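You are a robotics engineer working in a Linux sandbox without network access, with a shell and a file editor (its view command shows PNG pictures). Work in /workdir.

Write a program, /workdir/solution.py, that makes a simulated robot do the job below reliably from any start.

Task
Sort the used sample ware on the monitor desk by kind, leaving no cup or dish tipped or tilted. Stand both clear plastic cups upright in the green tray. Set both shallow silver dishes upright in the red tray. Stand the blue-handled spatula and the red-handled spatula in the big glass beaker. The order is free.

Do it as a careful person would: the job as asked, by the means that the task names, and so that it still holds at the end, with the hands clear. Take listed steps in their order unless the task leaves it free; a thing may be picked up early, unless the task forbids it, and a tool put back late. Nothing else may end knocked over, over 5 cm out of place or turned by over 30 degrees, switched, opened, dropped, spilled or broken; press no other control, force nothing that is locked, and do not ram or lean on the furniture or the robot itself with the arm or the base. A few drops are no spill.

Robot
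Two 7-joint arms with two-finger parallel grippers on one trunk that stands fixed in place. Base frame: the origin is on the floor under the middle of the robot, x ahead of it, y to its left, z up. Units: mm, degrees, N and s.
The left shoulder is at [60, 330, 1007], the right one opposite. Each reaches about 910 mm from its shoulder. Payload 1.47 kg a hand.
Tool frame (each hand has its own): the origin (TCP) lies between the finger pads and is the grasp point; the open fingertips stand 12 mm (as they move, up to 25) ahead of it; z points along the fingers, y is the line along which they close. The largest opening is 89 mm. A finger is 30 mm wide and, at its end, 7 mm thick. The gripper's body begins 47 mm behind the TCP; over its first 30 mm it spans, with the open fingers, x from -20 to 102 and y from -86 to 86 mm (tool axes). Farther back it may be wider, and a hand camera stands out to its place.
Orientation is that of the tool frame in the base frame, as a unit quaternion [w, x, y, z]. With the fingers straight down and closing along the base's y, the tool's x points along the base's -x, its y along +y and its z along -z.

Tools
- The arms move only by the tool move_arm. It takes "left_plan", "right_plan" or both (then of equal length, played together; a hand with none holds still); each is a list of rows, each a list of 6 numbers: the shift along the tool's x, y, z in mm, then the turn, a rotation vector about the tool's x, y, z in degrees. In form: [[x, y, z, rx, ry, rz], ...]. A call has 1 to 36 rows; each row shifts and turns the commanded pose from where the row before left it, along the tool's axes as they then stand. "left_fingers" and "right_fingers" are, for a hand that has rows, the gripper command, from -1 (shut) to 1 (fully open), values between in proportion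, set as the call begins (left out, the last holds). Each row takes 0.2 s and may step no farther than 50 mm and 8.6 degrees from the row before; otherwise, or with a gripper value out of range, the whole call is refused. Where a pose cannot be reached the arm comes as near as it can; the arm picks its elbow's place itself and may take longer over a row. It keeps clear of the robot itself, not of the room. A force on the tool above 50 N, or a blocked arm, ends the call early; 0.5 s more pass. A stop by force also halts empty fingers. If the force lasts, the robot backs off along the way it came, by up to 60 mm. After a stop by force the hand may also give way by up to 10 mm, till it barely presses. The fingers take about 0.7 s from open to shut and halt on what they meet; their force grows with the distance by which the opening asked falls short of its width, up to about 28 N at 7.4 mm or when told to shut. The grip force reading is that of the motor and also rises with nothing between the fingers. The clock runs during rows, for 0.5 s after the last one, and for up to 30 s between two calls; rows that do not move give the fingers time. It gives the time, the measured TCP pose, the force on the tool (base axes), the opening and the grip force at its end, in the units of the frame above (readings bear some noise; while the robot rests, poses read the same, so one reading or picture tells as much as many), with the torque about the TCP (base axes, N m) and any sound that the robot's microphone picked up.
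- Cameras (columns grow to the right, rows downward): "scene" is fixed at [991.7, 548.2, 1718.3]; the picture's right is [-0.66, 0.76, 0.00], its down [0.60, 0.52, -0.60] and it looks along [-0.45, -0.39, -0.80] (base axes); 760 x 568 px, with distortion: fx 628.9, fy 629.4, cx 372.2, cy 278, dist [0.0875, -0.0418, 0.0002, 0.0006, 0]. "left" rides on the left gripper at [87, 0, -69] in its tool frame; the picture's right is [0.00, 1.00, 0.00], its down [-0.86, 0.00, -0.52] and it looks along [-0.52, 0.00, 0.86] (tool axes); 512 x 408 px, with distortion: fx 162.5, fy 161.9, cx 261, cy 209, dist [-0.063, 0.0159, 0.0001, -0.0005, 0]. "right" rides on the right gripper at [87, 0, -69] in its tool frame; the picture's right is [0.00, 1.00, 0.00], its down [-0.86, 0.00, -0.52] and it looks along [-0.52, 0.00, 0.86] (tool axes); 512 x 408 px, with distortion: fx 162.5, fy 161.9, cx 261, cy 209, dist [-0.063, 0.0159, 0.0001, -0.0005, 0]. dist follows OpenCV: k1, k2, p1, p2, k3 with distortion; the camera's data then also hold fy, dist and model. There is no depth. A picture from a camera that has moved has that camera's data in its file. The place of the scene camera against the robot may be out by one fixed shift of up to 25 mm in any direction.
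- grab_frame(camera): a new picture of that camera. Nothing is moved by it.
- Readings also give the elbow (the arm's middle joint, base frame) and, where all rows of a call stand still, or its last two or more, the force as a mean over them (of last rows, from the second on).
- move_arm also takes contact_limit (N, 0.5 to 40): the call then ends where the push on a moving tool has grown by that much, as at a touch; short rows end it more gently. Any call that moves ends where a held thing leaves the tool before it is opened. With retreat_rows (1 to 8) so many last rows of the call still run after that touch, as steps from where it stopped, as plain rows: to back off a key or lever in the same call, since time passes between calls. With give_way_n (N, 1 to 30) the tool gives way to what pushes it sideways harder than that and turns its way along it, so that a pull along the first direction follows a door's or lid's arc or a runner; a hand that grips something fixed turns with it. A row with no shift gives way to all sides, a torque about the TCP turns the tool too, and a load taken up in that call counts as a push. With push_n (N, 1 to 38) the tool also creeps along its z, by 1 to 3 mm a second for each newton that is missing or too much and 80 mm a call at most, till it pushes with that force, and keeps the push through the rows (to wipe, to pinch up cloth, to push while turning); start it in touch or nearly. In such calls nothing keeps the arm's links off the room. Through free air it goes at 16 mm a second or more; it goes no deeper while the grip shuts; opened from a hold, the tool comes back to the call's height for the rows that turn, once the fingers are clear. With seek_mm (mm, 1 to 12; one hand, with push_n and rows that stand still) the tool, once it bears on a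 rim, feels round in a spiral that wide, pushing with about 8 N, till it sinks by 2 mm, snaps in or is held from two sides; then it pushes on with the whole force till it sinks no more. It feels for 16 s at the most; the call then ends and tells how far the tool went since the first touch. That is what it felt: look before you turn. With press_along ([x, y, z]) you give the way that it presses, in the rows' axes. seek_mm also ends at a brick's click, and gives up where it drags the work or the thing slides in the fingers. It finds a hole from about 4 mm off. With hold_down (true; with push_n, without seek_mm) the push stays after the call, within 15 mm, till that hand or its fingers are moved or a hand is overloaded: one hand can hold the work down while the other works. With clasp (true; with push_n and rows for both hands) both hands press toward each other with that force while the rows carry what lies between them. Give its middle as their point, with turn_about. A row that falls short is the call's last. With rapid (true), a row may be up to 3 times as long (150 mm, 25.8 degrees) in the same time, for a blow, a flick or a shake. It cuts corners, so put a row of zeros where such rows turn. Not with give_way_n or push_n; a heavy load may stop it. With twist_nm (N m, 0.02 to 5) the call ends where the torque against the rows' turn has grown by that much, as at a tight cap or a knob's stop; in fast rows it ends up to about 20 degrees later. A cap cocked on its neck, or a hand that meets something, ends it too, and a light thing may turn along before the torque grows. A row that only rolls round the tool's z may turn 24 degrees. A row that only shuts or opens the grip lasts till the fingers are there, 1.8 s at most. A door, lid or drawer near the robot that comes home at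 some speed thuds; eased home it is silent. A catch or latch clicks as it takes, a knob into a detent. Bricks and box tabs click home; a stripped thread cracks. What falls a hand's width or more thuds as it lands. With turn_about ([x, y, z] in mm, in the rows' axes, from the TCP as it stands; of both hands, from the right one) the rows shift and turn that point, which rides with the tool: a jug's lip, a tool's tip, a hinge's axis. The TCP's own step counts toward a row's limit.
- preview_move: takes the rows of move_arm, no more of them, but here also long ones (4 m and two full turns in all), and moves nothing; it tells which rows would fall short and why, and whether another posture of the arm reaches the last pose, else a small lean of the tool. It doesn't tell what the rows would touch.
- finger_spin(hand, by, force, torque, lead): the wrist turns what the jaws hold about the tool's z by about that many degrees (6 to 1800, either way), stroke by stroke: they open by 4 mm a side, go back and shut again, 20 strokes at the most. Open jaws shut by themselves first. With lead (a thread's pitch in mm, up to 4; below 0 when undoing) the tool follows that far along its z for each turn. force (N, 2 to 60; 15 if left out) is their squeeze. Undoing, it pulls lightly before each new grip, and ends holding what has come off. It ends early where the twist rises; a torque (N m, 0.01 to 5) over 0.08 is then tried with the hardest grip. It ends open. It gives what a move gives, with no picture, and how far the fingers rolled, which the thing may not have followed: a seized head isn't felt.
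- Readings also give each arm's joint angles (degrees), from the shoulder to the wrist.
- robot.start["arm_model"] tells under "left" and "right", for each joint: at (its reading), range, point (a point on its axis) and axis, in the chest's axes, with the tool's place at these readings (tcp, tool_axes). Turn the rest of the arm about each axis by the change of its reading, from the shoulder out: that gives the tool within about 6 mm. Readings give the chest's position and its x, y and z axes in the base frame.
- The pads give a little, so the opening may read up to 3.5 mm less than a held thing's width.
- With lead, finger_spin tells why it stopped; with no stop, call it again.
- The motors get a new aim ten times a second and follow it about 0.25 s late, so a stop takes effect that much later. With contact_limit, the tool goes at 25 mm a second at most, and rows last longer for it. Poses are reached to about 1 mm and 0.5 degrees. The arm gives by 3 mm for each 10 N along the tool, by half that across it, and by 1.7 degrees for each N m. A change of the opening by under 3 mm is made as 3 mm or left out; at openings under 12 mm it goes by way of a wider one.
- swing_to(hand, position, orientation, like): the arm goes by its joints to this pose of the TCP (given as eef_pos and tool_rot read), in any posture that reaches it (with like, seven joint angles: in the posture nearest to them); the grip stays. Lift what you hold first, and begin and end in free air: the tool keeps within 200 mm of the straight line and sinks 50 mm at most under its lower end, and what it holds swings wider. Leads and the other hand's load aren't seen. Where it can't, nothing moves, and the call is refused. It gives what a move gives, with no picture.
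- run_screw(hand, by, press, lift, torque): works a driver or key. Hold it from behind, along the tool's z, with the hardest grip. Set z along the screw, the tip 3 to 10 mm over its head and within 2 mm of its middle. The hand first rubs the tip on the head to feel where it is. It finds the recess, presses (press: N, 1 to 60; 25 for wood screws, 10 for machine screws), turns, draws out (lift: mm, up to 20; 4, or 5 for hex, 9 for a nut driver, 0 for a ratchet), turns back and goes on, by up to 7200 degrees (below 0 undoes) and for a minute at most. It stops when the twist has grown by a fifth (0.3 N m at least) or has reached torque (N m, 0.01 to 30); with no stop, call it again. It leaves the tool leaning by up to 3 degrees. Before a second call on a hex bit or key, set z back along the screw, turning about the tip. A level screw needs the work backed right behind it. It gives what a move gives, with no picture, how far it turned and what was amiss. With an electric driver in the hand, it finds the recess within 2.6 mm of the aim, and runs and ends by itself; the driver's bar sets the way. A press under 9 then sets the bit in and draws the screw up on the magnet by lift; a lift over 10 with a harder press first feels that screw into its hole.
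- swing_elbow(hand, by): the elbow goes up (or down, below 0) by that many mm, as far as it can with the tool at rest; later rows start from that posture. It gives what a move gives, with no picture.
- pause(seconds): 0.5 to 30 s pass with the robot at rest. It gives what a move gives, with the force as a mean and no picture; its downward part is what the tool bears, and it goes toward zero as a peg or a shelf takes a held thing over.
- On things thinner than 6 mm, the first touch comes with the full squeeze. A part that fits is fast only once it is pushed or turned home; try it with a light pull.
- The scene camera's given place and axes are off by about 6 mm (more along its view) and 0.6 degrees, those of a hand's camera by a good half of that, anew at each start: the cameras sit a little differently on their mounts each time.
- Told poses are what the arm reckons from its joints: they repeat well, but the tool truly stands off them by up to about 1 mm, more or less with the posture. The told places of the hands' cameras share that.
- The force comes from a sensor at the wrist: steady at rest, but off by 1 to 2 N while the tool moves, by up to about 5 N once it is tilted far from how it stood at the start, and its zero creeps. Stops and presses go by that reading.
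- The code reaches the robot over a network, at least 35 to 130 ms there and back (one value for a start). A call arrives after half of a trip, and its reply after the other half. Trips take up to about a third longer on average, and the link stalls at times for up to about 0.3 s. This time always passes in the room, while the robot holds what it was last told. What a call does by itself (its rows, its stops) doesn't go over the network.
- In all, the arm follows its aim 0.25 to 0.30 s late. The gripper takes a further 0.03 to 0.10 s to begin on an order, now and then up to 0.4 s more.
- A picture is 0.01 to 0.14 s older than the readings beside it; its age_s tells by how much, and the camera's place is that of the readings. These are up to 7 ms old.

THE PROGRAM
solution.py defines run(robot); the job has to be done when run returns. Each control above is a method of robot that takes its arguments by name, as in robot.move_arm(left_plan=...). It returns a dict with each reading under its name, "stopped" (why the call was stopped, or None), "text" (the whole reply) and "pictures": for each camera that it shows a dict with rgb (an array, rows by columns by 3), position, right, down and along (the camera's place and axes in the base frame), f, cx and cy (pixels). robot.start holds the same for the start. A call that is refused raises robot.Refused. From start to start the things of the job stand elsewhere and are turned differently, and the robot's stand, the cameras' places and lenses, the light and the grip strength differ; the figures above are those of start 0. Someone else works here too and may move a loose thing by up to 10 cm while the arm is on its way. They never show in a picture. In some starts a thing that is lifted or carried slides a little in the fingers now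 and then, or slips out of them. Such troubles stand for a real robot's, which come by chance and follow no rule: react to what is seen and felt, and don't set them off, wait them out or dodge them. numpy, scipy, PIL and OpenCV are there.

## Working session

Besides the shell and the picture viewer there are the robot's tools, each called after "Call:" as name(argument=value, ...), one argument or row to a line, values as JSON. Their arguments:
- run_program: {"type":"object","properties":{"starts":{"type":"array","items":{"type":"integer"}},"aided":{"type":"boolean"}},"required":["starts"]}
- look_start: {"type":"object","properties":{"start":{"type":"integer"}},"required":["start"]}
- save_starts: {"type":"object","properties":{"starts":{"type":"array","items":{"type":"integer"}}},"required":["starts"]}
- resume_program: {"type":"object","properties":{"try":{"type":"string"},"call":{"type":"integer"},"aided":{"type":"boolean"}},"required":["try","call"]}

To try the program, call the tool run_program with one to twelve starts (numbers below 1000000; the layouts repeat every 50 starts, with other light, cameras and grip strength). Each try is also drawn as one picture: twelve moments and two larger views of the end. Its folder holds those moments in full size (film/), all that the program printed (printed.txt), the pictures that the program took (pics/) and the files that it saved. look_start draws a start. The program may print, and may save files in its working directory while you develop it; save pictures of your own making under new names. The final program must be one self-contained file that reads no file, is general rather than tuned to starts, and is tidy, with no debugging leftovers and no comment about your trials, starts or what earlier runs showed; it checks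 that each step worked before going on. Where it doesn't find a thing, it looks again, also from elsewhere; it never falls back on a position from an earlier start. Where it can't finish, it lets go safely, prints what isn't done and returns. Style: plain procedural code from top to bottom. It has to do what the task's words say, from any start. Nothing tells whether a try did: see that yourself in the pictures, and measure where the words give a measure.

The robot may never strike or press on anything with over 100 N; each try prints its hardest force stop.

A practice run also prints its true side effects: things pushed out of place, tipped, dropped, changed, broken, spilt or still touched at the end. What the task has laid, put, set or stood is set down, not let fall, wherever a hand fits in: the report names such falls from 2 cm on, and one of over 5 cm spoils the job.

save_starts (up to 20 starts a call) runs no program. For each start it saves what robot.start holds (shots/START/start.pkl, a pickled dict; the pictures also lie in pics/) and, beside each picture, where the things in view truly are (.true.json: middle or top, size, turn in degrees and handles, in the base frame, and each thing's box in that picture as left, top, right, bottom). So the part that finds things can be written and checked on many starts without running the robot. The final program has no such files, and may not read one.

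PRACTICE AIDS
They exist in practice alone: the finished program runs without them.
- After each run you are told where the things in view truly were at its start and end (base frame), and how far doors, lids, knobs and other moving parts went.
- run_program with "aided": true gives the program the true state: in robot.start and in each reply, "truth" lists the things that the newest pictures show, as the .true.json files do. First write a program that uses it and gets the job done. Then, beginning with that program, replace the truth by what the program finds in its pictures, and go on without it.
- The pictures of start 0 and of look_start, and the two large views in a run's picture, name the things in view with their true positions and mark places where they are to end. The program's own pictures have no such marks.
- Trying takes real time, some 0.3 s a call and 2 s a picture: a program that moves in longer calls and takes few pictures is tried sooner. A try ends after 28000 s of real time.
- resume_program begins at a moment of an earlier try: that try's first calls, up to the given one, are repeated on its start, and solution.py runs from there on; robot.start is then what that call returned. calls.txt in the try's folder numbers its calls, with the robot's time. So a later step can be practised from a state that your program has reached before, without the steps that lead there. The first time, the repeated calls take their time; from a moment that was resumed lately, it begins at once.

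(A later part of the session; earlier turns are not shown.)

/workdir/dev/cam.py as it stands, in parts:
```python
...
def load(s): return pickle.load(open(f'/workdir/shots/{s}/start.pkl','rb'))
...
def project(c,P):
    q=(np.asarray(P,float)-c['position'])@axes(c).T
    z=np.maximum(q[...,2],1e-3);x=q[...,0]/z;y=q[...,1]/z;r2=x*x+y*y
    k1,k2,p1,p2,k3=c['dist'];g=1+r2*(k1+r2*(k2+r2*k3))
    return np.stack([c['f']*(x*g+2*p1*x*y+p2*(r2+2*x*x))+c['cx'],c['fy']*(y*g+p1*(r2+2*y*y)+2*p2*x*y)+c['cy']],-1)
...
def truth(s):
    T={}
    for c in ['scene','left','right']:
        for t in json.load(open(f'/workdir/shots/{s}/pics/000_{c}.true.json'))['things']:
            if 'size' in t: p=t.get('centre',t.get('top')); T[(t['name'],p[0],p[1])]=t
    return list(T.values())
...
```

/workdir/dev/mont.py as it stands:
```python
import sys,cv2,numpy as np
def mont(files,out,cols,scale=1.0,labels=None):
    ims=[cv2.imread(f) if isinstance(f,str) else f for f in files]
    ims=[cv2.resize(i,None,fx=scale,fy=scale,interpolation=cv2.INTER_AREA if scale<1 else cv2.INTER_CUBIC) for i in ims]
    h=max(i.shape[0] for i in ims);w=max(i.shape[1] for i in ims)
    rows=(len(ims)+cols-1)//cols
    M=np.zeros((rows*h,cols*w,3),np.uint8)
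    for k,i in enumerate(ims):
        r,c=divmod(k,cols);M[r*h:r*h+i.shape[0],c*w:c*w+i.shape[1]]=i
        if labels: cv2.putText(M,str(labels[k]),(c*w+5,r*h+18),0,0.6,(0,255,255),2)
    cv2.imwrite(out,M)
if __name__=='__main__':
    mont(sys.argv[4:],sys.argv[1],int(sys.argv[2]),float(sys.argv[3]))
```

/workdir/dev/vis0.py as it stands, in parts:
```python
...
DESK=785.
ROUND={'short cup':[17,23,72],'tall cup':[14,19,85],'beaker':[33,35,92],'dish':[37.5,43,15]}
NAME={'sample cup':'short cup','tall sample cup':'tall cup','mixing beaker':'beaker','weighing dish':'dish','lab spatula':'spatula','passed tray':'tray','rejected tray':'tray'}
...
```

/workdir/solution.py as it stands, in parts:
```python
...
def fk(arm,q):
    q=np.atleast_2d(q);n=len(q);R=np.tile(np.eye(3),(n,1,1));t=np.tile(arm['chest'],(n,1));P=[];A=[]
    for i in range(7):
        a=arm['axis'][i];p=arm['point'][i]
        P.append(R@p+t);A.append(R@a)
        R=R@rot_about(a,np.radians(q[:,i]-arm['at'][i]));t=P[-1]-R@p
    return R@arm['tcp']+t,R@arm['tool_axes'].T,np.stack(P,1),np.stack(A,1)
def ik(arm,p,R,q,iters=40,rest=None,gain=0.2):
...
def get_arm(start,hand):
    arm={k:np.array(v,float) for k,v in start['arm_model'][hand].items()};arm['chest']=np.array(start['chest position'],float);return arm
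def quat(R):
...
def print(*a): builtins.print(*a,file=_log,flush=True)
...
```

View /workdir/dev/m0.png

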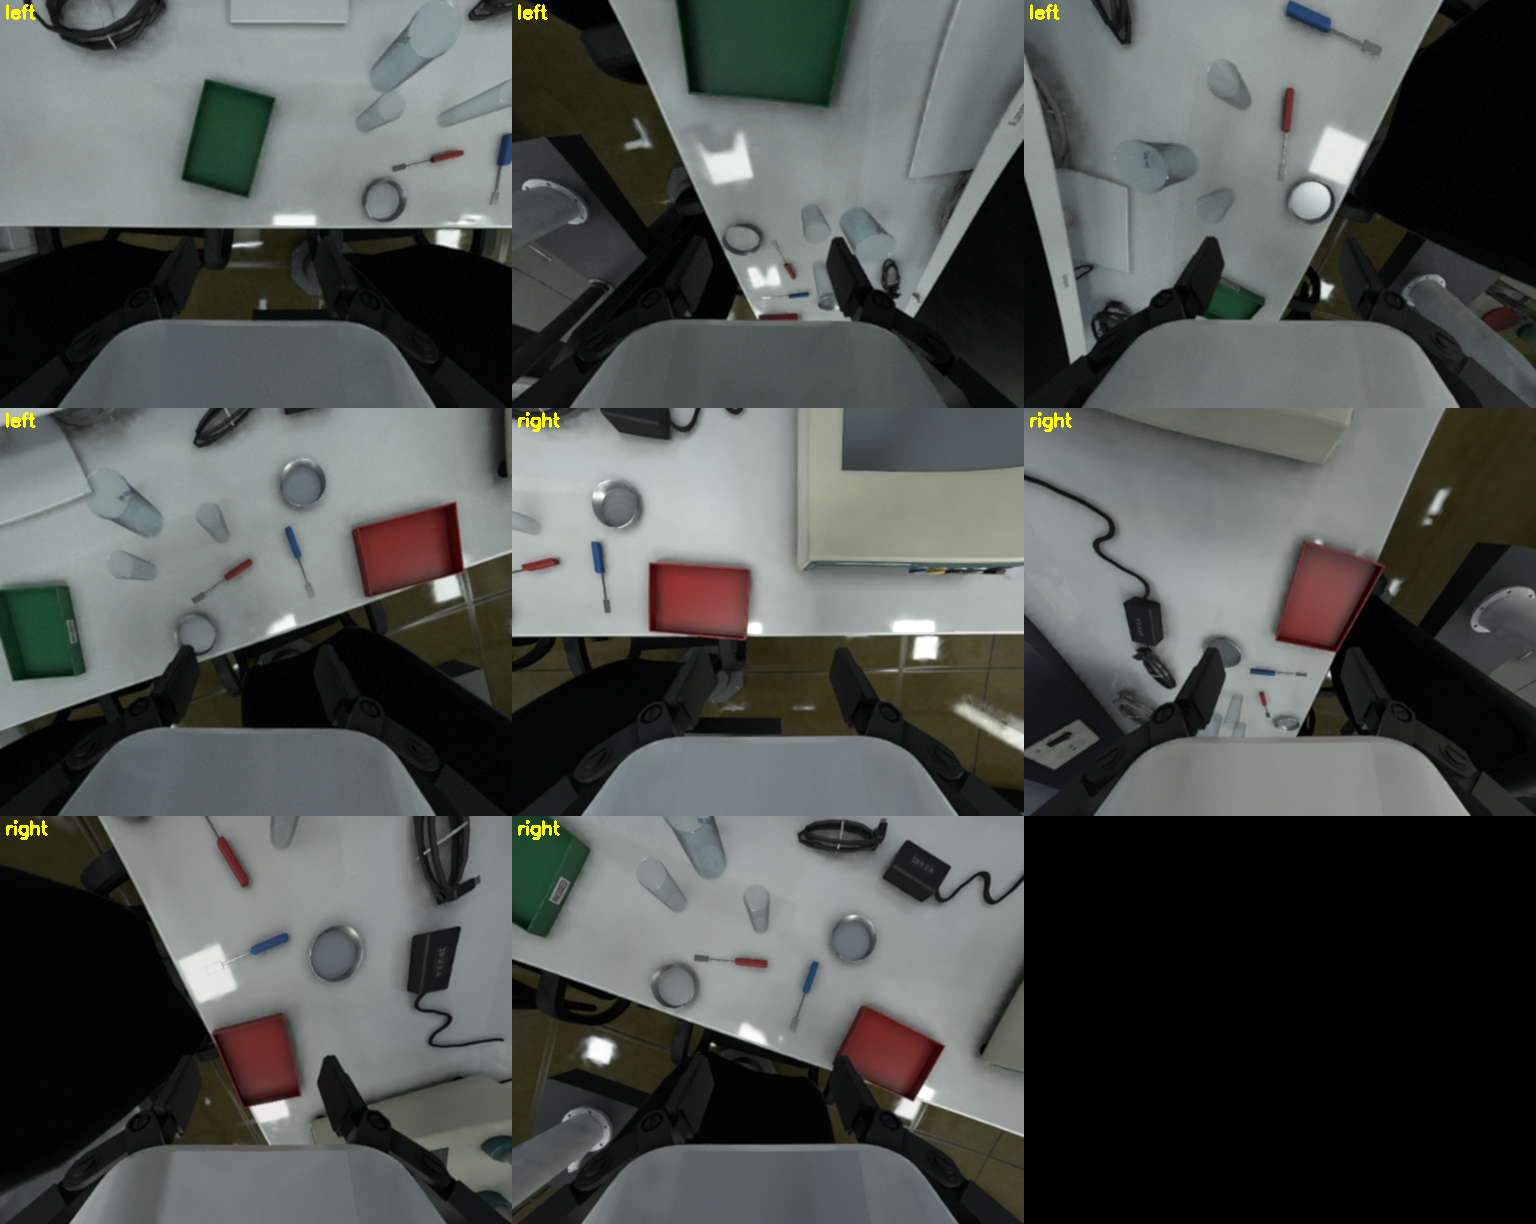

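```bash
mkdir -p /workdir/dev/src; cd /workdir/dev/src; cp ../../solution.py ../exp_grasp.py
cat > p1_head.py <<'E'
"""Sort the sample ware: cups into the green tray, dishes into the red tray, spatulas into the beaker.

Things are found by matching their outlines and colours to the hand cameras' pictures. Every grasp,
carry and set-down is chosen against a model of the desk, and looked at again before and after.
Units are mm and degrees. A pose is a 4 x 4 matrix; most functions take whole arrays of them.
"""
from types import SimpleNamespace

import cv2
import numpy as np
from numpy.linalg import inv, norm
from scipy.spatial.transform import Rotation

X, Y, Z = np.eye(3)
DOWN = np.diag([1.0, -1.0, -1.0, 1.0])
SIDE = {"left": 1, "right": -1}
DESK = 785.0
DESK_EDGE = 441.0

# Round things are stacks of cones along their z axis: (from z, to z, radius there, radius there).
CONES = {
    "short cup": [(0, 72, 19.2, 24)],
    "tall cup": [(0, 85, 16, 20)],
    "dish": [(0, 15, 39, 44)],
    "beaker": [(0, 92, 31.5, 36)],
    "spatula": [(0, 28, 6.5, 6.5), (28, 85, 1.6, 1.6), (85, 150, 6.6, 6.6)],
}
TRAY_HALF = np.array([98.5, 68.5])
TRAY_HEIGHT = 22.0
FLOOR = {"tray": 3.0, "beaker": 6.0}

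# Name, kind, colour and where it belongs.
THINGS = [
    ("green tray", "tray", "green", None),
    ("red tray", "tray", "red", None),
    ("beaker", "beaker", None, None),
    ("tall cup", "tall cup", None, "green tray"),
    ("short cup", "short cup", None, "green tray"),
    ("first dish", "dish", None, "red tray"),
    ("second dish", "dish", None, "red tray"),
    ("red spatula", "spatula", "red", "beaker"),
    ("blue spatula", "spatula", "blue", "beaker"),
]

# Finger gaps: to come in with, to ask for, the least and most that mean "held", and to let go with.
GAPS = {
    "short cup": (78, 40, 41, 52, 68),
    "tall cup": (70, 32, 33, 44, 60),
    "dish": (22, 0, 1.8, 9, 14),
    "spatula": (36, 0, 8, 19, 30),
}

# Boxes round the furniture (low corner, high corner), before the room's shift against the robot.
FURNITURE = np.array([
    [[820, -15, 885], [1100, 785, 1400]],      # monitor
    [[835, -400, 700], [1100, 800, 825]],      # its foot and the cables
    [[555, -1000, 700], [1100, -482, 920]],    # base of the melt flow tester
    [[660, -1000, 700], [1100, -580, 1500]],   # its tower
    [[150, -300, 0], [345, 220, 1055]],        # chair
    [[150, 590, 0], [345, 1100, 1055]],        # second chair
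], float)

HOVER = 110.0
CARRY_HEIGHTS = (38.0, 65.0, 120.0, 170.0)
SPATULA_LEAN = 18.0


# ---------------------------------------------------------------- poses and the arms' joints

def shift(offset):
    """Poses that move by the given offsets."""
    offset = np.asarray(offset, float)
    pose = np.tile(np.eye(4), offset.shape[:-1] + (1, 1))
    pose[..., :3, 3] = offset
    return pose


def turn(axis, degrees):
    """Poses that turn about an axis through the origin."""
    vector = np.asarray(degrees, float)[..., None] * axis
    pose = shift(np.zeros_like(vector))
    matrix = Rotation.from_rotvec(vector.reshape(-1, 3), degrees=True).as_matrix()
    pose[..., :3, :3] = matrix.reshape(vector.shape + (3,))
    return pose


def along(axis, distances):
    """Poses that move along an axis."""
    return shift(np.asarray(distances, float)[..., None] * axis)


def carried(pose, points):
    """Where the poses put the points."""
    return points @ np.swapaxes(pose[..., :3, :3], -1, -2) + pose[..., None, :3, 3]


def lean_of(pose):
    """Angle between a pose's z axis and the vertical."""
    return np.degrees(np.arccos(np.clip(pose[..., 2, 2], -1, 1)))


def facing_down(position, heading, tilt):
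    """Tool pose with the fingers down; camera and tilt point toward the heading."""
    return shift(position) @ turn(Z, heading) @ turn(Y, -tilt) @ DOWN


def read_arm(start, hand):
    """The arm's joint axes and tool in the base frame, at the joint angles `at`."""
    model = {key: np.array(value, float) for key, value in start["arm_model"][hand].items()}
    chest = np.array(start["chest position"], float)
    tool = shift(chest + model["tcp"])
    tool[:3, :3] = model["tool_axes"].T
    return SimpleNamespace(side=SIDE[hand], at=model["at"], limits=model["range"].T, tool=tool,
                           points=chest + model["point"],
                           axes=model["axis"] / norm(model["axis"], axis=1, keepdims=True))


def forward(arm, joints):
    """Tool poses for rows of joint angles, with a point on and the direction of each joint's axis."""
    chain = shift(np.zeros((len(joints), 3)))
    points, axes = [], []
    for point, axis, angle in zip(arm.points, arm.axes, (joints - arm.at).T):
        points.append(chain[:, :3, :3] @ point + chain[:, :3, 3])
        axes.append(chain[:, :3, :3] @ axis)
        chain = chain @ (shift(point) @ turn(axis, angle) @ shift(-point))
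    return chain @ arm.tool, np.stack(points, 1), np.stack(axes, 1)


def solve(arm, tools, joints, rounds, elbow_pull=0.0):
    """Joint angles for the tool poses by least motion from `joints`, and the miss that is left."""
    for _ in range(rounds):
        now, points, axes = forward(arm, joints)
        miss = np.c_[(tools - now)[:, :3, 3] / 300,
                     np.cross(now[:, :3, :3], tools[:, :3, :3], axis=1).sum(2) / 2]
        effect = np.concatenate([np.cross(axes, now[:, None, :3, 3] - points) / 300, axes], 2)
        pull = -elbow_pull * np.radians(joints) * (np.arange(7) == 2)
        wanted = miss[..., None] - effect.transpose(0, 2, 1) @ pull[..., None]
        weights = np.linalg.solve(effect.transpose(0, 2, 1) @ effect + 1e-3 * np.eye(6), wanted)
        step = pull + (effect @ weights)[..., 0]
        step /= np.maximum(1, np.abs(step).max(1, keepdims=True) / 0.4)
        joints = np.clip(joints + np.degrees(step), *arm.limits)
    return joints, norm((tools - now)[:, :3] * [300, 300, 300, 1], axis=(1, 2))


def posture(arm, tools):
    """Elbow-up joint angles for the tool poses."""
    reach = tools[:, :3, 3] - arm.points[0]
    bearing = np.degrees(np.arctan2(reach[:, 1], reach[:, 0]))
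    heading = np.degrees(np.arctan2(tools[:, 1, 0], tools[:, 0, 0]))
    joints = np.tile([0.0, 0, 0, 100, 0, 80, 0], (len(tools), 1))
    joints[:, 0] = -arm.side * bearing
    joints[:, 6] = arm.side * ((heading - bearing + 180) % 360 - 180)
    return solve(arm, tools, solve(arm, tools, joints, 16, 0.2)[0], 4)[0]


E
cat > p3_plan.py <<'E'
# ---------------------------------------------------------------- room for the hand and what it holds

def fingertip(gap):
    """How far the fingertips stand ahead of the TCP."""
    return 25 - 13 * ((gap - 15) / 74) ** 2


def hand_spheres(gap):
    """The hand as spheres (x, y, z, radius) in the tool frame."""
    half, tip = gap / 2, fingertip(gap)
    side = [(x, half + radius, tip - back, radius)
            for back, radius in ((3.5, 3.5), (14, 5.5), (27, 7), (42, 8))
            for x in (radius - 15, 0, 15 - radius)]
    side += [(0, half + 16, tip - 62, 17), (0, 46 + half / 2, -70, 19), (0, 26, -74, 29), (0, 16, -112, 41)]
    middle = [(0, 0, -160, 52), (-36, 0, -100, 25), (85, 0, -85, 27), (55, 0, -108, 25)]
    return np.array(side + [(x, -y, z, radius) for x, y, z, radius in side] + middle)


def skin_points(kind):
    """Points on the surface of a round thing."""
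    rings = []
    for z0, z1, r0, r1 in CONES[kind]:
        angles = np.linspace(0, 2 * np.pi, 3 + int(r1 / 3), endpoint=False)
        for share in np.linspace(0, 1, 2 + int((z1 - z0) / 25)):
            radius = r0 + share * (r1 - r0)
            rings += [(radius * np.cos(a), radius * np.sin(a), z0 + share * (z1 - z0)) for a in angles]
    return np.array(rings)


def beyond(*excess):
    """Distance from a solid, given how far a point lies outside it along each of its directions."""
    return np.sqrt(sum(np.maximum(e, 0) ** 2 for e in excess)) + np.minimum(np.maximum.reduce(excess), 0)


def distance_to(thing, points):
    """Distance of points from a thing. Trays and the beaker count as walls, the rest as solids."""
    x, y, z = (inv(thing.pose)[:3, :3] @ (points.reshape(-1, 3) - thing.pose[:3, 3]).T).astype(np.float32)
    if thing.kind == "tray":
        wall = np.abs(np.maximum(np.abs(x) - TRAY_HALF[0], np.abs(y) - TRAY_HALF[1])) - 1.5
        return beyond(wall, z - TRAY_HEIGHT).reshape(points.shape[:-1])
    distances = []
    for z0, z1, r0, r1 in CONES[thing.kind]:
        wall = np.sqrt(x * x + y * y) - r0 - (r1 - r0) * np.clip((z - z0) / (z1 - z0), 0, 1)
        wall = np.abs(wall + 1) - 1 if thing.kind == "beaker" else wall - 1
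        distances.append(beyond(wall, np.maximum(z0 - z, z - z1)))
    return np.minimum.reduce(distances).reshape(points.shape[:-1])


def free_space(cell, points, ignored):
    """Distance of points from the furniture and from all things but the ignored one."""
    room = np.moveaxis(points - cell.room, -1, 0).astype(np.float32)
    distances = [beyond(*[np.maximum(a - p, p - b) for p, a, b in zip(room, low.tolist(), high.tolist())])
                 for low, high in FURNITURE]
    distances += [distance_to(thing, points) for thing in cell.things
                  if thing is not ignored and thing.pose is not None]
    return np.minimum.reduce(distances)


def clearance(cell, hand, joints, gap, thing=None, grasp=None):
    """Least free space round arm and hand, and round the thing if it is held with that grasp."""
    tools, points, _ = forward(cell.arms[hand], joints)
    spheres = hand_spheres(gap)
    elbow, wrist, flange = points[:, 3], points[:, 4], carried(tools, np.array([[0, 0, -235.0]]))[:, 0]
    links = np.stack([elbow + share * (wrist - elbow) for share in (0, 0.25, 0.5, 0.75, 1)] + [flange], 1)
    centres = np.concatenate([carried(tools, spheres[:, :3]), links], 1)
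    radii = np.r_[spheres[:, 3], 70, 70, 70, 75, 75, 60]
    over_desk = (centres[..., 2] - radii - DESK)[:, radii > 10].min(1)
    if grasp is not None:
        skin = carried(tools @ inv(grasp), skin_points(thing.kind))
        centres, radii = np.concatenate([centres, skin], 1), np.r_[radii, np.zeros(skin.shape[1])]
    return np.minimum((free_space(cell, centres, thing) - radii).min(1), over_desk)


def follow(cell, hand, joints, paths, gap, thing, grasp=None):
    """Joint angles at the end of each path of tool poses, and its cost: infinite where it fails."""
    arm = cell.arms[hand]
    costs = []
    for tools in np.swapaxes(paths, 0, 1):
        joints, miss = solve(arm, tools, joints, 4)
        room = clearance(cell, hand, joints, gap, thing, grasp)
        play = np.minimum(joints - arm.limits[0], arm.limits[1] - joints).min(1)
        play = np.minimum.reduce([play, joints[:, 3] - 30, 150 - joints[:, 5]])
        cost = 8 * np.exp(-np.maximum(room, 0) / 9) + 6 * np.exp(-np.maximum(play, 0) / 12)
        costs.append(np.where((miss < 2) & (room > 0.5) & (play > 6), cost, np.inf))
    return joints, np.max(costs, 0) + np.mean(costs, 0)


# ---------------------------------------------------------------- choosing grasps, places and routes

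def grasps(thing):
    """Tool poses in the thing's frame, as one array for each manner of holding it."""
    spins = turn(Z, np.arange(0, 360, 15))
    height = CONES[thing.kind][-1][1]
    if thing.kind == "dish":
        pinch = shift([0, 40, 6.5]) @ turn(X, -20) @ DOWN @ along(Z, -24.5)
        return [spins @ pinch, spins @ pinch @ turn(Z, 180)]
    if lean_of(thing.pose) < 60:
        return [spins @ facing_down([0, 0, height - 12], 0, tilt) for tilt in (10, 25, 40)]
    axis, foot = thing.pose[:3, 2], thing.pose[:3, 3]
    heading = np.degrees(np.arctan2(axis[1], axis[0]))
    manners = []
    for about, slant in ((180, 45), (180, 30), (0, -20)):
        tips = foot + axis * (height - 28)
        tips[2] = floor_under(thing) + 2 + 15 * np.sin(np.radians(abs(slant)))
        tool = facing_down(tips, heading + about, slant) @ along(Z, -fingertip(GAPS[thing.kind][2]))
        manners.append((inv(thing.pose) @ tool)[None])
    return manners


def floor_under(thing):
    """Height of the surface that a thing rests on."""
    return carried(thing.pose, skin_points(thing.kind))[:, 2].min().clip(DESK)


def best_apart(points, merit, apart, count):
    """The best few points that lie at least `apart` from each other."""
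    chosen = []
    while len(chosen) < count and merit.max() > 0:
        chosen.append(points[merit.argmax()])
        merit = np.where(norm(points - chosen[-1], axis=1) < apart, 0, merit)
    return np.array(chosen).reshape(-1, 3)


def grid(xs, ys, z):
    """Points of a level grid."""
    return np.stack(np.meshgrid(xs, ys, [z], indexing="ij"), -1).reshape(-1, 3).astype(float)


def home_spots(cell, thing):
    """Spots in the thing's tray or beaker that leave room for its fellow."""
    home = thing.home
    if home.kind == "beaker":
        return carried(home.pose, grid([-8, 0, 8], [-8, 0, 8], FLOOR["beaker"]))
    radius = CONES[thing.kind][-1][3] + 1
    local = grid(np.arange(-70, 71), np.arange(-40, 41), FLOOR["tray"])
    spots = carried(home.pose, local)
    margin = free_space(cell, spots + 14 * Z, thing) - radius
    if not any(other.home is home and other is not thing and is_home(other) for other in cell.things):
        margin = np.minimum(margin, 2 * (norm(local[:, :2], axis=1) - radius))
    return best_apart(spots, margin - max(1.0, 0.4 * margin.max()), 25, 6)


def desk_spots(cell, thing):
    """Free spots on the desk that both arms reach."""
    spots = grid(cell.room[0] + DESK_EDGE + np.arange(80, 250, 10), np.arange(-150, 151, 10), DESK)
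    margin = np.minimum(free_space(cell, spots + 10 * Z, thing), 110) - 55
    return best_apart(spots, margin - 0.15 * np.abs(spots[:, 1]), 50, 6)


def plan_carry(cell, hand, joints, thing, grasp, to_home):
    """Cheapest way to take the held thing home or to a free spot: cost, route and set-down pose."""
    arm = cell.arms[hand]
    spots = home_spots(cell, thing) if to_home else desk_spots(cell, thing)
    if len(spots) == 0:
        return None
    start = forward(arm, joints[None])[0][0] @ inv(grasp)
    foot, lean, entry = start[:3, 3], 0.0, DESK
    if thing.kind == "spatula":
        lean, entry = (SPATULA_LEAN, DESK + 115) if to_home else (90.0, DESK)
        spots = spots + (0 if to_home else 6) * Z
    hinge = np.cross(Z, start[:3, 2]) + 1e-6 * X

    def attitude(spin, share):
        righted = turn(hinge / norm(hinge), share * (lean - lean_of(start)))
        return turn(Z, share * spin) @ righted @ shift(-foot) @ start

    spin = np.tile(np.arange(-270, 271, 15.0), len(spots))
    rank = np.repeat(np.arange(len(spots)), len(spin) // len(spots))
    goals = spots[rank] - attitude(spin, 1.0)[:, :3, 2] * [1, 1, 0] * (45 if to_home else 75)
    ends = shift(goals) @ attitude(spin, 1.0) @ grasp
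    rise = along(Z, np.linspace(0, max(entry - DESK, CARRY_HEIGHTS[0]), 6))
    down = posture(arm, ends)
    cost = follow(cell, hand, down, rise @ ends[:, None], GAPS[thing.kind][3], thing, grasp)[1]
    cost += follow(cell, hand, down, withdrawal(ends), GAPS[thing.kind][4], thing)[1]
    wrist_turn = down[:, 6] - joints[6] + joints[0] - down[:, 0]
    cost += np.abs(spin) / 120 + np.where(np.abs(wrist_turn - arm.side * spin) < 150, 0, np.inf)
    cost += rank * (0.15 if thing.kind != "spatula" else 0)
    best = [i for i in np.argsort(cost)[:8] if np.isfinite(cost[i])]
    if not best:
        return None

    ways = np.array([(i, height, bow) for i in best for height in CARRY_HEIGHTS
                     for bow in (0, -60, 60, -130, 130)])
    index, height, bow = ways[:, 0].astype(int), ways[:, 1:2], ways[:, 2:]
    share = np.r_[0, np.linspace(0, 1, 15)]
    line = (goals[index] - foot)[:, None] * [1, 1, 0]
    across = np.cross(Z, line) / (norm(line, axis=2, keepdims=True) + 30)
    feet = foot + share[:, None] * line + (bow * np.sin(np.pi * share))[..., None] * across
    climb = np.clip((1 - share) * norm(line, axis=2) - 70, 0, None)
    feet[..., 2] = np.maximum(DESK + height, entry - climb)
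    feet[:, 0, 2] = (feet[:, 1, 2] + foot[2]) / 2
    routes = shift(feet) @ attitude(spin[index, None], share) @ grasp
    lifted = solve(arm, routes[:, 0], np.tile(joints, (len(routes), 1)), 4)[0]
    paths = np.concatenate([routes[:, 1:], ends[index, None]], 1)
    total = cost[index] + follow(cell, hand, lifted, paths, GAPS[thing.kind][3], thing, grasp)[1]
    off_desk = np.clip(cell.room[0] + DESK_EDGE + 60 - feet[..., 0], 0, None).mean(1)
    total += height[:, 0] / 20 + np.abs(bow[:, 0]) / 200 + off_desk / 5
    way = total.argmin()
    if not np.isfinite(total[way]):
        return None
    return SimpleNamespace(cost=total[way], route=routes[way, 1:], end=ends[index[way]])


def withdrawal(tools):
    """Paths that back away along the fingers."""
    return tools[:, None] @ along(Z, [0, -15, -35, -70, -HOVER])


def plan_pick(cell, thing, to_home):
    """Cheapest hand and grasp from which the thing can also be carried on."""
    plans = []
    for hand, arm in cell.arms.items():
        for order, manner in enumerate(grasps(thing)):
            tools = thing.pose @ manner
            joints = posture(arm, tools)
            hover, cost = follow(cell, hand, joints, withdrawal(tools), GAPS[thing.kind][0], thing)
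            cost += np.abs(joints[:, 6]) / 120 + 0.5 * order + thing.tries * cell.random.random(len(cost))
            for i in np.argsort(cost)[:2]:
                carry = np.isfinite(cost[i]) and plan_carry(cell, hand, joints[i], thing, manner[i], to_home)
                if carry:
                    plans.append(SimpleNamespace(cost=cost[i] + carry.cost, hand=hand, grasp=manner[i],
                                                 hover=hover[i], to_home=to_home))
    return min(plans, key=lambda plan: plan.cost, default=None)


def is_home(thing):
    """Whether the thing, as last seen, stands where and as it should."""
    if thing.pose is None or thing.home.pose is None:
        return False
    x, y, z = (inv(thing.home.pose) @ thing.pose)[:3, 3]
    if thing.kind == "spatula":
        return np.hypot(x, y) < CONES["beaker"][0][3] and lean_of(thing.pose) < 50
    inside = (np.abs([x, y]) < TRAY_HALF - CONES[thing.kind][0][2]).all()
    return inside and z < FLOOR["tray"] + 4 and lean_of(thing.pose) < 4


E
cat > ../layouts.py <<'E'
import sys,pickle,json,numpy as np
sys.path.insert(0,'/workdir/dev')
from cam import truth
def layout(s):
    T=truth(s)
    try:
        for p in pickle.load(open(f'/workdir/runs/005_start{s}/pics.pkl','rb')): T+= [t for t in p['truth'] if 'size' in t]
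    except FileNotFoundError: pass
    return T
def poses_from_truth(m,T):
    "name -> list of poses"
    out={};room=None
    for t in T:
        if 'size' not in t: continue
        c=np.array(t.get('centre',t.get('top')),float);n=t['name']
        if n=='computer monitor': room=np.r_[c[:2]-[935,385],0];continue
        k={'sample cup':'short cup','tall sample cup':'tall cup','mixing beaker':'beaker','weighing dish':'dish','lab spatula':'spatula','passed tray':'green tray','rejected tray':'red tray'}.get(n)
        if not k: continue
        if 'tray' in k: P=m.shift([c[0],c[1],785])@m.turn(m.Z,t['yaw'])
        else:
            h=m.CONES[k][-1][1]
            if k=='spatula': P=m.shift(c)@m.turn(m.Z,t['yaw']+180)@m.turn(m.Y,90-t['tilt'])@m.along(m.Z,-75)
            else: P=m.shift(c)@m.turn(m.Z,t['yaw'] if t['tilt']>3 else 0)@m.turn(m.Y,t['tilt'])@m.along(m.Z,-h/2-0.4)
        if not any(np.linalg.norm(P[:3,3]-Q[:3,3])<4 for Q in out.get(k,[])): out.setdefault(k,[]).append(P)
    return out,room
E
cat > ../plantest.py <<'E'
import sys,time,types,pickle,numpy as np
sys.path.insert(0,'/workdir/dev')
from layouts import *
m=types.ModuleType('m');exec(open('/workdir/dev/src/p1_head.py').read()+open('/workdir/dev/src/p3_plan.py').read(),m.__dict__)
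np.set_printoptions(suppress=True,precision=0,linewidth=200)
NS=types.SimpleNamespace
def mk(s):
    S=pickle.load(open(f'/workdir/shots/{s}/start.pkl','rb'));P,room=poses_from_truth(m,layout(s))
    cell=NS(arms={h:m.read_arm(S,h) for h in m.SIDE},room=room if room is not None else np.zeros(3),random=np.random.default_rng(0),things=[])
    by={}
    for n,k,c,h in m.THINGS:
        L=P.get(n if k=='tray' else k,[]);t=NS(name=n,kind=k,colour=c,home=by.get(h),pose=L.pop(0) if L else None,tries=0);by[n]=t;cell.things.append(t)
    return cell
def play(cell,s,verbose=True):
    out=[]
    for t in cell.things[3:]:
        if t.pose is None or t.home.pose is None: out.append('unknown');continue
        for to_home in (True,False,True):
            t0=time.time();p=m.plan_pick(cell,t,to_home)
            if p is None: out.append(f'{t.name} NONE({to_home})');continue
            arm=cell.arms[p.hand];tool=t.pose@p.grasp;q=m.posture(arm,tool[None])[0]
            c=m.plan_carry(cell,p.hand,q,t,p.grasp,to_home)
            if c is None: out.append('carry none');break
            h=(c.route[3]@np.linalg.inv(p.grasp))[2,3]-785
            out.append(f'{p.hand[0]}{"" if to_home else " RELAY"} c{p.cost:.0f} t{180-m.lean_of(tool):.0f} h{h:.0f} {time.time()-t0:.0f}s')
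            t.pose=c.end@np.linalg.inv(p.grasp)
            if to_home:
                if t.kind=='spatula':
                    a=t.pose[:3,2]*[1,1,0];a/=np.linalg.norm(a);t.pose=m.shift(t.home.pose[:3,3]-28*a+[0,0,6])@m.turn(np.cross(m.Z,a),34)
                break
    print(s,' | '.join(out),flush=True)
if __name__=='__main__':
    for s in map(int,sys.argv[1:]): play(mk(s),s)
E
cd /workdir; export OMP_NUM_THREADS=1 OPENBLAS_NUM_THREADS=1; (python dev/plantest.py 0 1 2 3 4 5 > /tmp/a.txt 2>&1 &) ; python dev/plantest.py 6 7 8 9 10 11; sleep 10; cat /tmp/a.txt
```

```text
6 l c5 t10 h65 7s | l c7 t10 h65 7s | r c21 t20 h38 3s | r c18 t20 h38 2s | l c14 t20 h38 2s | blue spatula NONE(True) | r RELAY c7 t20 h38 1s | blue spatula NONE(True)
7 l c5 t10 h65 5s | l c6 t10 h65 4s | first dish NONE(True) | l RELAY c4 t20 h38 3s | r c18 t20 h38 3s | r c17 t20 h38 2s | red spatula NONE(True) | red spatula NONE(False) | red spatula NONE(True) | blue spatula NONE(True) | blue spatula NONE(False) | blue spatula NONE(True)
8 l c6 t10 h38 6s | l c5 t10 h38 4s | first dish NONE(True) | l RELAY c4 t20 h38 3s | r c20 t20 h38 4s | r c18 t20 h38 2s | red spatula NONE(True) | red spatula NONE(False) | red spatula NONE(True) | blue spatula NONE(True) | blue spatula NONE(False) | blue spatula NONE(True)
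9 l c5 t10 h65 7s | l c5 t10 h65 5s | r c16 t20 h38 3s | r c18 t20 h38 3s | red spatula NONE(True) | red spatula NONE(False) | red spatula NONE(True) | r c21 t20 h38 2s
10 l c14 t40 h38 4s | l c5 t10 h65 5s | r c15 t20 h38 3s | r c15 t20 h38 2s | red spatula NONE(True) | red spatula NONE(False) | red spatula NONE(True) | blue spatula NONE(True) | blue spatula NONE(False) | blue spatula NONE(True)
11 l c6 t10 h65 6s | l c6 t10 h38 4s | r c21 t20 h38 2s | r c18 t20 h38 3s | red spatula NONE(True) | red spatula NONE(False) | red spatula NONE(True) | blue spatula NONE(True) | blue spatula NONE(False) | blue spatula NONE(True)
0 l c5 t10 h38 7s | l c8 t10 h120 4s | r c21 t20 h38 2s | r c18 t20 h38 2s | l c15 t45 h38 3s | blue spatula NONE(True) | r RELAY c5 t30 h38 3s | blue spatula NONE(True)
1 l c6 t10 h38 7s | l c7 t10 h38 5s | r c14 t20 h38 3s | r c15 t20 h38 2s | red spatula NONE(True) | red spatula NONE(False) | red spatula NONE(True) | r c14 t20 h38 3s
2 l c5 t10 h38 5s | l c5 t10 h65 4s | first dish NONE(True) | l RELAY c4 t20 h38 4s | r c24 t20 h38 2s | r c18 t20 h38 3s | red spatula NONE(True) | red spatula NONE(False) | red spatula NONE(True) | blue spatula NONE(True) | blue spatula NONE(False) | blue spatula NONE(True)
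3 l c4 t10 h65 7s | l c5 t10 h65 4s | first dish NONE(True) | l RELAY c5 t20 h38 3s | r c14 t20 h38 4s | r c19 t20 h38 3s | red spatula NONE(True) | red spatula NONE(False) | red spatula NONE(True) | blue spatula NONE(True) | r RELAY c7 t20 h38 3s | blue spatula NONE(True)
4 l c6 t10 h65 6s | l c5 t10 h38 5s | r c15 t20 h38 4s | r c15 t20 h38 3s | red spatula NONE(True) | red spatula NONE(False) | red spatula NONE(True) | blue spatula NONE(True) | blue spatula NONE(False) | blue spatula NONE(True)
```

```bash
cd /workdir; export OMP_NUM_THREADS=1 OPENBLAS_NUM_THREADS=1; cat > /tmp/d.py <<'E'
import sys; sys.path.insert(0,'dev')
from plantest import *
for s in (8,10,4):
    cell=mk(s)
    for t in cell.things[3:7]: t.pose=None
    print(s,'room',cell.room,'beaker',cell.things[2].pose[:3,3])
    for t in cell.things[7:]:
        print(t.name,t.pose[:3,3],(t.pose[:3,2]*100))
        for hand,arm in cell.arms.items():
            for man in m.grasps(t):
                tools=t.pose@man;q=m.posture(arm,tools);o=[]
                for T in m.withdrawal(tools)[0][[0,4]]:
                    q,miss=m.solve(arm,T[None],q,6);o.append(f'{q[0]} miss {miss[0]:.0f} clr {m.clearance(cell,hand,q,36,t)[0]:.0f}')
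                print('  ',hand[0],tools[0,:3,3],*o)
E
python /tmp/d.py
```

```text
8 room [0. 0. 0.] beaker [770. 268. 785.]
red spatula [530. -45. 791.] [  0. 100.   0.]
   l [530.  95. 815.] [  14.   22.   -1.  122.   68.   48. -130.] miss 0 clr -0 [   8.   12.   -7.  123.   57.   60. -125.] miss 0 clr 66
   l [530.  89. 816.] [  19.   20.   -0.  122.   49.   38. -110.] miss 0 clr -9 [  17.    7.   -6.  122.   40.   52. -104.] miss 0 clr 57
   l [530.  86. 816.] [ 22.  20.   0. 121.  32.  36.  87.] miss 0 clr -9 [ 21.   8.  -4. 119.  26.  51.  91.] miss 0 clr 60
   r [530.  95. 815.] [ 58.  80. -29.  22.  -1. 112. 133.] miss 54 clr -113 [ 62.  75. -30.  22.   0. 115. 132.] miss 120 clr -88
   r [530.  89. 816.] [ 50.  75.  -3.  23. -17. 104. 138.] miss 1 clr -95 [ 59.  57. -17.  44.  -5.  99. 136.] miss 51 clr -1
   r [530.  86. 816.] [ 47.  54.  -0.  60. -14.  81. -40.] miss 0 clr -20 [ 50.  69.  -4.  16. -10. 109. -44.] miss 15 clr -64
blue spatula [445. -30. 791.] [ 17. -98.   0.]
   l [ 469. -168.  815.] [ 60.  80. -12.  18.  -6. 121. 151.] miss 97 clr -119 [ 61.  78. -14.  18.  -4. 123. 151.] miss 178 clr -105
   l [ 468. -163.  816.] [ 58.  76. -13.  22.  -0. 108. 151.] miss 41 clr -96 [ 60.  69. -14.  22.   0. 112. 151.] miss 98 clr -63
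   l [ 468. -159.  816.] [ 54.  65.  -0.  40.  -9.  93. -26.] miss 0 clr -48 [ 56.  57.  -2.  40.  -7. 100. -26.] miss 43 clr -3
   r [ 469. -168.  815.] [   6.   16.   -3.  131.   58.   58. -140.] miss 0 clr -23 [   0.    9.   -9.  125.   46.   72. -135.] miss 0 clr 52
   r [ 468. -163.  816.] [  13.   11.   -2.  134.   46.   45. -125.] miss 0 clr -19 [  10.    0.   -8.  129.   35.   61. -118.] miss 0 clr 48
   r [ 468. -159.  816.] [ 17.   9.  -1. 135.  33.  39.  69.] miss 0 clr -16 [ 15.  -3.  -6. 130.  24.  56.  75.] miss 0 clr 48
10 room [   0. -100.    0.] beaker [690. 205. 785.]
red spatula [606. -22. 791.] [-98. -19.   0.]
   l [469. -48. 815.] [ 54.  24.  -0. 120. -75.  41. 127.] miss 0 clr -103 [ 59.  10.   5. 126. -63.  51. 120.] miss 0 clr -101
   l [474. -47. 816.] [ 49.  23.  -1. 119. -51.  33. 102.] miss 0 clr -69 [ 51.   8.   5. 122. -41.  45.  95.] miss 0 clr -56
   l [478. -47. 816.] [ 47.  24.  -1. 116. -31.  33. -98.] miss 0 clr -49 [  48.   10.    3.  116.  -25.   47. -102.] miss 0 clr -38
   r [469. -48. 815.] [  30.   12.    6.  137. -120.   21.  140.] miss 0 clr -100 [ 34. -14.   7. 154. -92.  19. 115.] miss 0 clr -101
   r [474. -47. 816.] [ 34.  12.  -3. 136. -73.  10.  90.] miss 0 clr -53 [ 34. -12.   5. 149. -39.  20.  62.] miss 0 clr -56
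   r [478. -47. 816.] [  35.   13.   -2.  135.  -29.   15. -130.] miss 0 clr -59 [  32.   -7.    6.  139.  -16.   31. -140.] miss 0 clr -38
blue spatula [ 495. -167.  791.] [84. 54.  0.]
   l [612. -91. 815.] [  16.   75.   28.   35.   10.   95. -118.] miss 57 clr 1 [  12.   71.   29.   35.    8.   99. -117.] miss 112 clr 24
   l [608. -94. 816.] [  24.   76.   22.   25.    5.   93. -115.] miss 29 clr -7 [  19.   69.   25.   25.    3.  100. -114.] miss 65 clr 17
   l [605. -96. 816.] [31. 75.  3. 23. 15. 90. 64.] miss 1 clr -27 [23. 55. 15. 45.  5. 87. 65.] miss 30 clr 29
   r [612. -91. 815.] [ 27.  79.  -5.  19.  -2. 125. 170.] miss 75 clr -87 [ 27.  76.  -5.  19.  -1. 128. 170.] miss 160 clr -89
   r [608. -94. 816.] [ 26.  70.  -2.  31.  -2. 108. 171.] miss 7 clr -69 [ 26.  65.  -2.  31.  -2. 114. 171.] miss 80 clr -40
   r [605. -96. 816.] [24. 51.  0. 64. -3. 85. -8.] miss 0 clr 11 [ 25.  68.  -1.  18.  -2. 114.  -9.] miss 21 clr -56
4 room [   0. -100.    0.] beaker [740. 233. 785.]
red spatula [585. -87. 791.] [-90.  44.   0.]
   l [460. -26. 815.] [  41.   17.   -0.  128. -132.   14.  144.] miss 0 clr -94 [  45.   -7.   -4.  146. -108.   12.  119.] miss 0 clr -101
   l [465. -28. 816.] [ 48.  18. -12. 132. -58.   3.  69.] miss 0 clr -56 [ 41.  -5.   2. 144. -33.  15.  47.] miss 0 clr -54
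   l [468. -30. 816.] [  43.   18.   -2.  129.  -18.   15. -148.] miss 0 clr -64 [  41.   -0.    3.  133.  -12.   29. -152.] miss 0 clr -36
   r [460. -26. 815.] [ 50.  19.   2. 127. -69.  48. 133.] miss 0 clr -104 [ 55.   8.   8. 128. -56.  60. 126.] miss 0 clr -101
   r [465. -28. 816.] [ 44.  17.   1. 127. -51.  38. 112.] miss 0 clr -75 [ 47.   3.   7. 127. -40.  51. 105.] miss 0 clr -54
   r [468. -30. 816.] [ 41.  17.   0. 126. -34.  35. -85.] miss 0 clr -55 [ 42.   3.   5. 124. -26.  50. -90.] miss 0 clr -36
blue spatula [ 605. -150.  791.] [-100.    0.    0.]
   l [ 465. -150.  815.] [ 61.  33.  -3. 106. -72.  38. 117.] miss 0 clr -106 [ 66.  19.   1. 115. -64.  47. 113.] miss 0 clr -101
   l [ 471. -150.  816.] [ 57.  33.  -2. 103. -44.  34.  90.] miss 0 clr -73 [ 59.  19.   2. 108. -39.  44.  87.] miss 0 clr -57
   l [ 474. -150.  816.] [  54.   34.   -1.   99.  -26.   37. -108.] miss 0 clr -52 [  56.   22.    1.  100.  -23.   49. -109.] miss 0 clr -44
   r [ 465. -150.  815.] [   6.    4.   20.  147. -123.   23.  144.] miss 0 clr -106 [  8. -28.  23. 165. -81.  11. 109.] miss 0 clr -101
   r [ 471. -150.  816.] [ 16.   5.   3. 145. -83.  10.  99.] miss 0 clr -62 [ 25. -23.   5. 158. -36.  21.  60.] miss 0 clr -57
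   r [ 474. -150.  816.] [  22.    5.    0.  146.  -35.   13. -124.] miss 0 clr -70 [  20.  -17.    9.  149.  -13.   31. -141.] miss 0 clr -44
```

```bash
cd /workdir; export OMP_NUM_THREADS=1; cat > /tmp/carve.py <<'E'
import sys; sys.path.insert(0,'dev')
from cam import *
from layouts import layout
import matplotlib
E
cat > /tmp/carve.py <<'E'
import sys; sys.path.insert(0,'dev')
from cam import *
from layouts import layout
from mont import mont
xs=np.arange(100,440,6.);ys=np.arange(-360,1150,10.);zs=np.arange(760,1150,6.)
G=np.stack(np.meshgrid(xs,ys,zs,indexing='ij'),-1).reshape(-1,3);cnt=np.zeros(len(G));dark=np.zeros(len(G))
for s in range(30):
    room=[np.array(t['centre'][:2])-[935,385] for t in layout(s) if t['name']=='computer monitor']
    if not room: continue
    room=np.r_[room[0],0];pics=list(load(s)['pictures'].values())
    if s<12: pics+=[p['pic'] for p in pickle.load(open(f'runs/005_start{s}/pics.pkl','rb'))]
    for c in pics:
        im=cv2.GaussianBlur(c['rgb'].astype(np.float32),(0,0),1.5);R,Gr,B=im.transpose(2,0,1)
        fl=(np.minimum(R,Gr)>B*1.25+6)&(Gr>22)&(Gr<120)
        P=G+room;q=(P-c['position'])@axes(c).T;ok=(q[:,2]>20)&(np.hypot(q[:,0],q[:,1])<2*q[:,2])
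        uv=project(c,P[ok]).round().astype(int);i=np.flatnonzero(ok);g=(uv>=0).all(1)&(uv[:,0]<im.shape[1])&(uv[:,1]<im.shape[0])
        cnt[i[g]]+=fl[uv[g,1],uv[g,0]];dark[i[g]]+=(Gr<18)[uv[g,1],uv[g,0]]
occ=((cnt<=3)&(dark>25)).reshape(len(xs),len(ys),len(zs))
np.savez('/tmp/occ.npz',cnt=cnt,dark=dark)
for y in list(range(-320,260,40))+list(range(560,900,60)):
    j=np.argmin(abs(ys-y));o=occ[:,j];r=[]
    for z in (850,900,950,980,1000,1020,1040,1060):
        k=np.argmin(abs(zs-z));w=xs[o[:,k]];r.append(f'{z}:{w.min():.0f}-{w.max():.0f}' if len(w) else '   -   ')
    print(y,*r)
E
python /tmp/carve.py
```

```text
-320 850:160-184    -       -       -       -       -       -       -   
-280 850:100-244    -       -       -       -       -       -       -   
-240 850:100-268 900:142-256 950:202-238    -       -       -       -       -   
-200 850:100-280 900:118-268 950:184-250 980:214-250    -       -       -       -   
-160 850:100-292 900:112-274 950:166-328 980:196-250 1000:214-256    -       -       -   
-120 850:100-286 900:100-280 950:160-352 980:196-346 1000:214-334 1020:226-322    -       -   
-80 850:100-364 900:100-370 950:154-358 980:190-364 1000:202-358 1020:226-352 1040:238-304    -   
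-40 850:100-298 900:100-280 950:160-364 980:178-364 1000:190-340 1020:208-334 1040:238-262 1060:310-310
0 850:100-316 900:136-340 950:166-370 980:178-370 1000:190-286 1020:214-280 1040:238-274    -   
40 850:100-316 900:142-340 950:178-364 980:184-268 1000:196-268 1020:214-262 1040:238-256    -   
80 850:106-268 900:148-358 950:178-346 980:190-346 1000:196-244 1020:214-232    -       -   
120 850:100-268 900:166-250 950:184-352 980:214-232 1000:322-322 1020:292-316    -       -   
160 850:136-238 900:178-214 950:322-322 980:286-310    -    1020:292-334    -       -   
200    -    900:286-286    -    980:304-364    -       -       -       -   
240    -       -       -       -       -       -       -       -   
560    -       -       -       -       -       -       -       -   
620 850:334-412    -       -       -       -       -       -       -   
680 850:256-412 900:286-430 950:376-406 980:352-424    -       -       -       -   
740 850:262-388 900:316-382 950:352-364    -       -       -       -       -   
800 850:352-364    -       -       -       -       -       -       -   
860    -       -       -       -       -       -       -       -   
```

```bash
cd /workdir; export OMP_NUM_THREADS=1; cat > /tmp/c2.py <<'E'
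import sys; sys.path.insert(0,'dev')
from cam import *
from layouts import layout
from mont import mont
L=[]
for s in range(30):
    room=[np.array(t['centre'][:2])-[935,385] for t in layout(s) if t['name']=='computer monitor']
    if not room: continue
    room=np.r_[room[0],0];c=load(s)['pictures']['scene'];L.append((c['position'][0]-room[0],s,room,c))
L.sort(key=lambda t:t[0]);print([(s,c['position'].round().tolist()) for _,s,r,c in L[:8]])
ims=[]
for _,s,room,c in L[:6]:
    im=(255*(c['rgb'][:,:,::-1]/255.)**0.5).astype(np.uint8).copy()
    for z in (900,1000,1050):
        for x,col in ((200,(255,0,0)),(270,(0,255,0)),(345,(0,0,255))):
            line(im,c,room+[x,-250,z],room+[x,170,z],col)
    ims.append(im)
mont(ims,'dev/m0.png',3,0.8,[t[1] for t in L[:6]])
E
python /tmp/c2.py
```

```text
[(11, [374.0, 816.0, 1449.0]), (2, [448.0, -782.0, 1435.0]), (6, [503.0, 832.0, 1456.0]), (5, [530.0, 859.0, 1518.0]), (9, [698.0, -634.0, 1575.0]), (10, [714.0, 802.0, 1554.0]), (4, [767.0, 551.0, 1792.0]), (3, [776.0, -646.0, 1512.0])]
```

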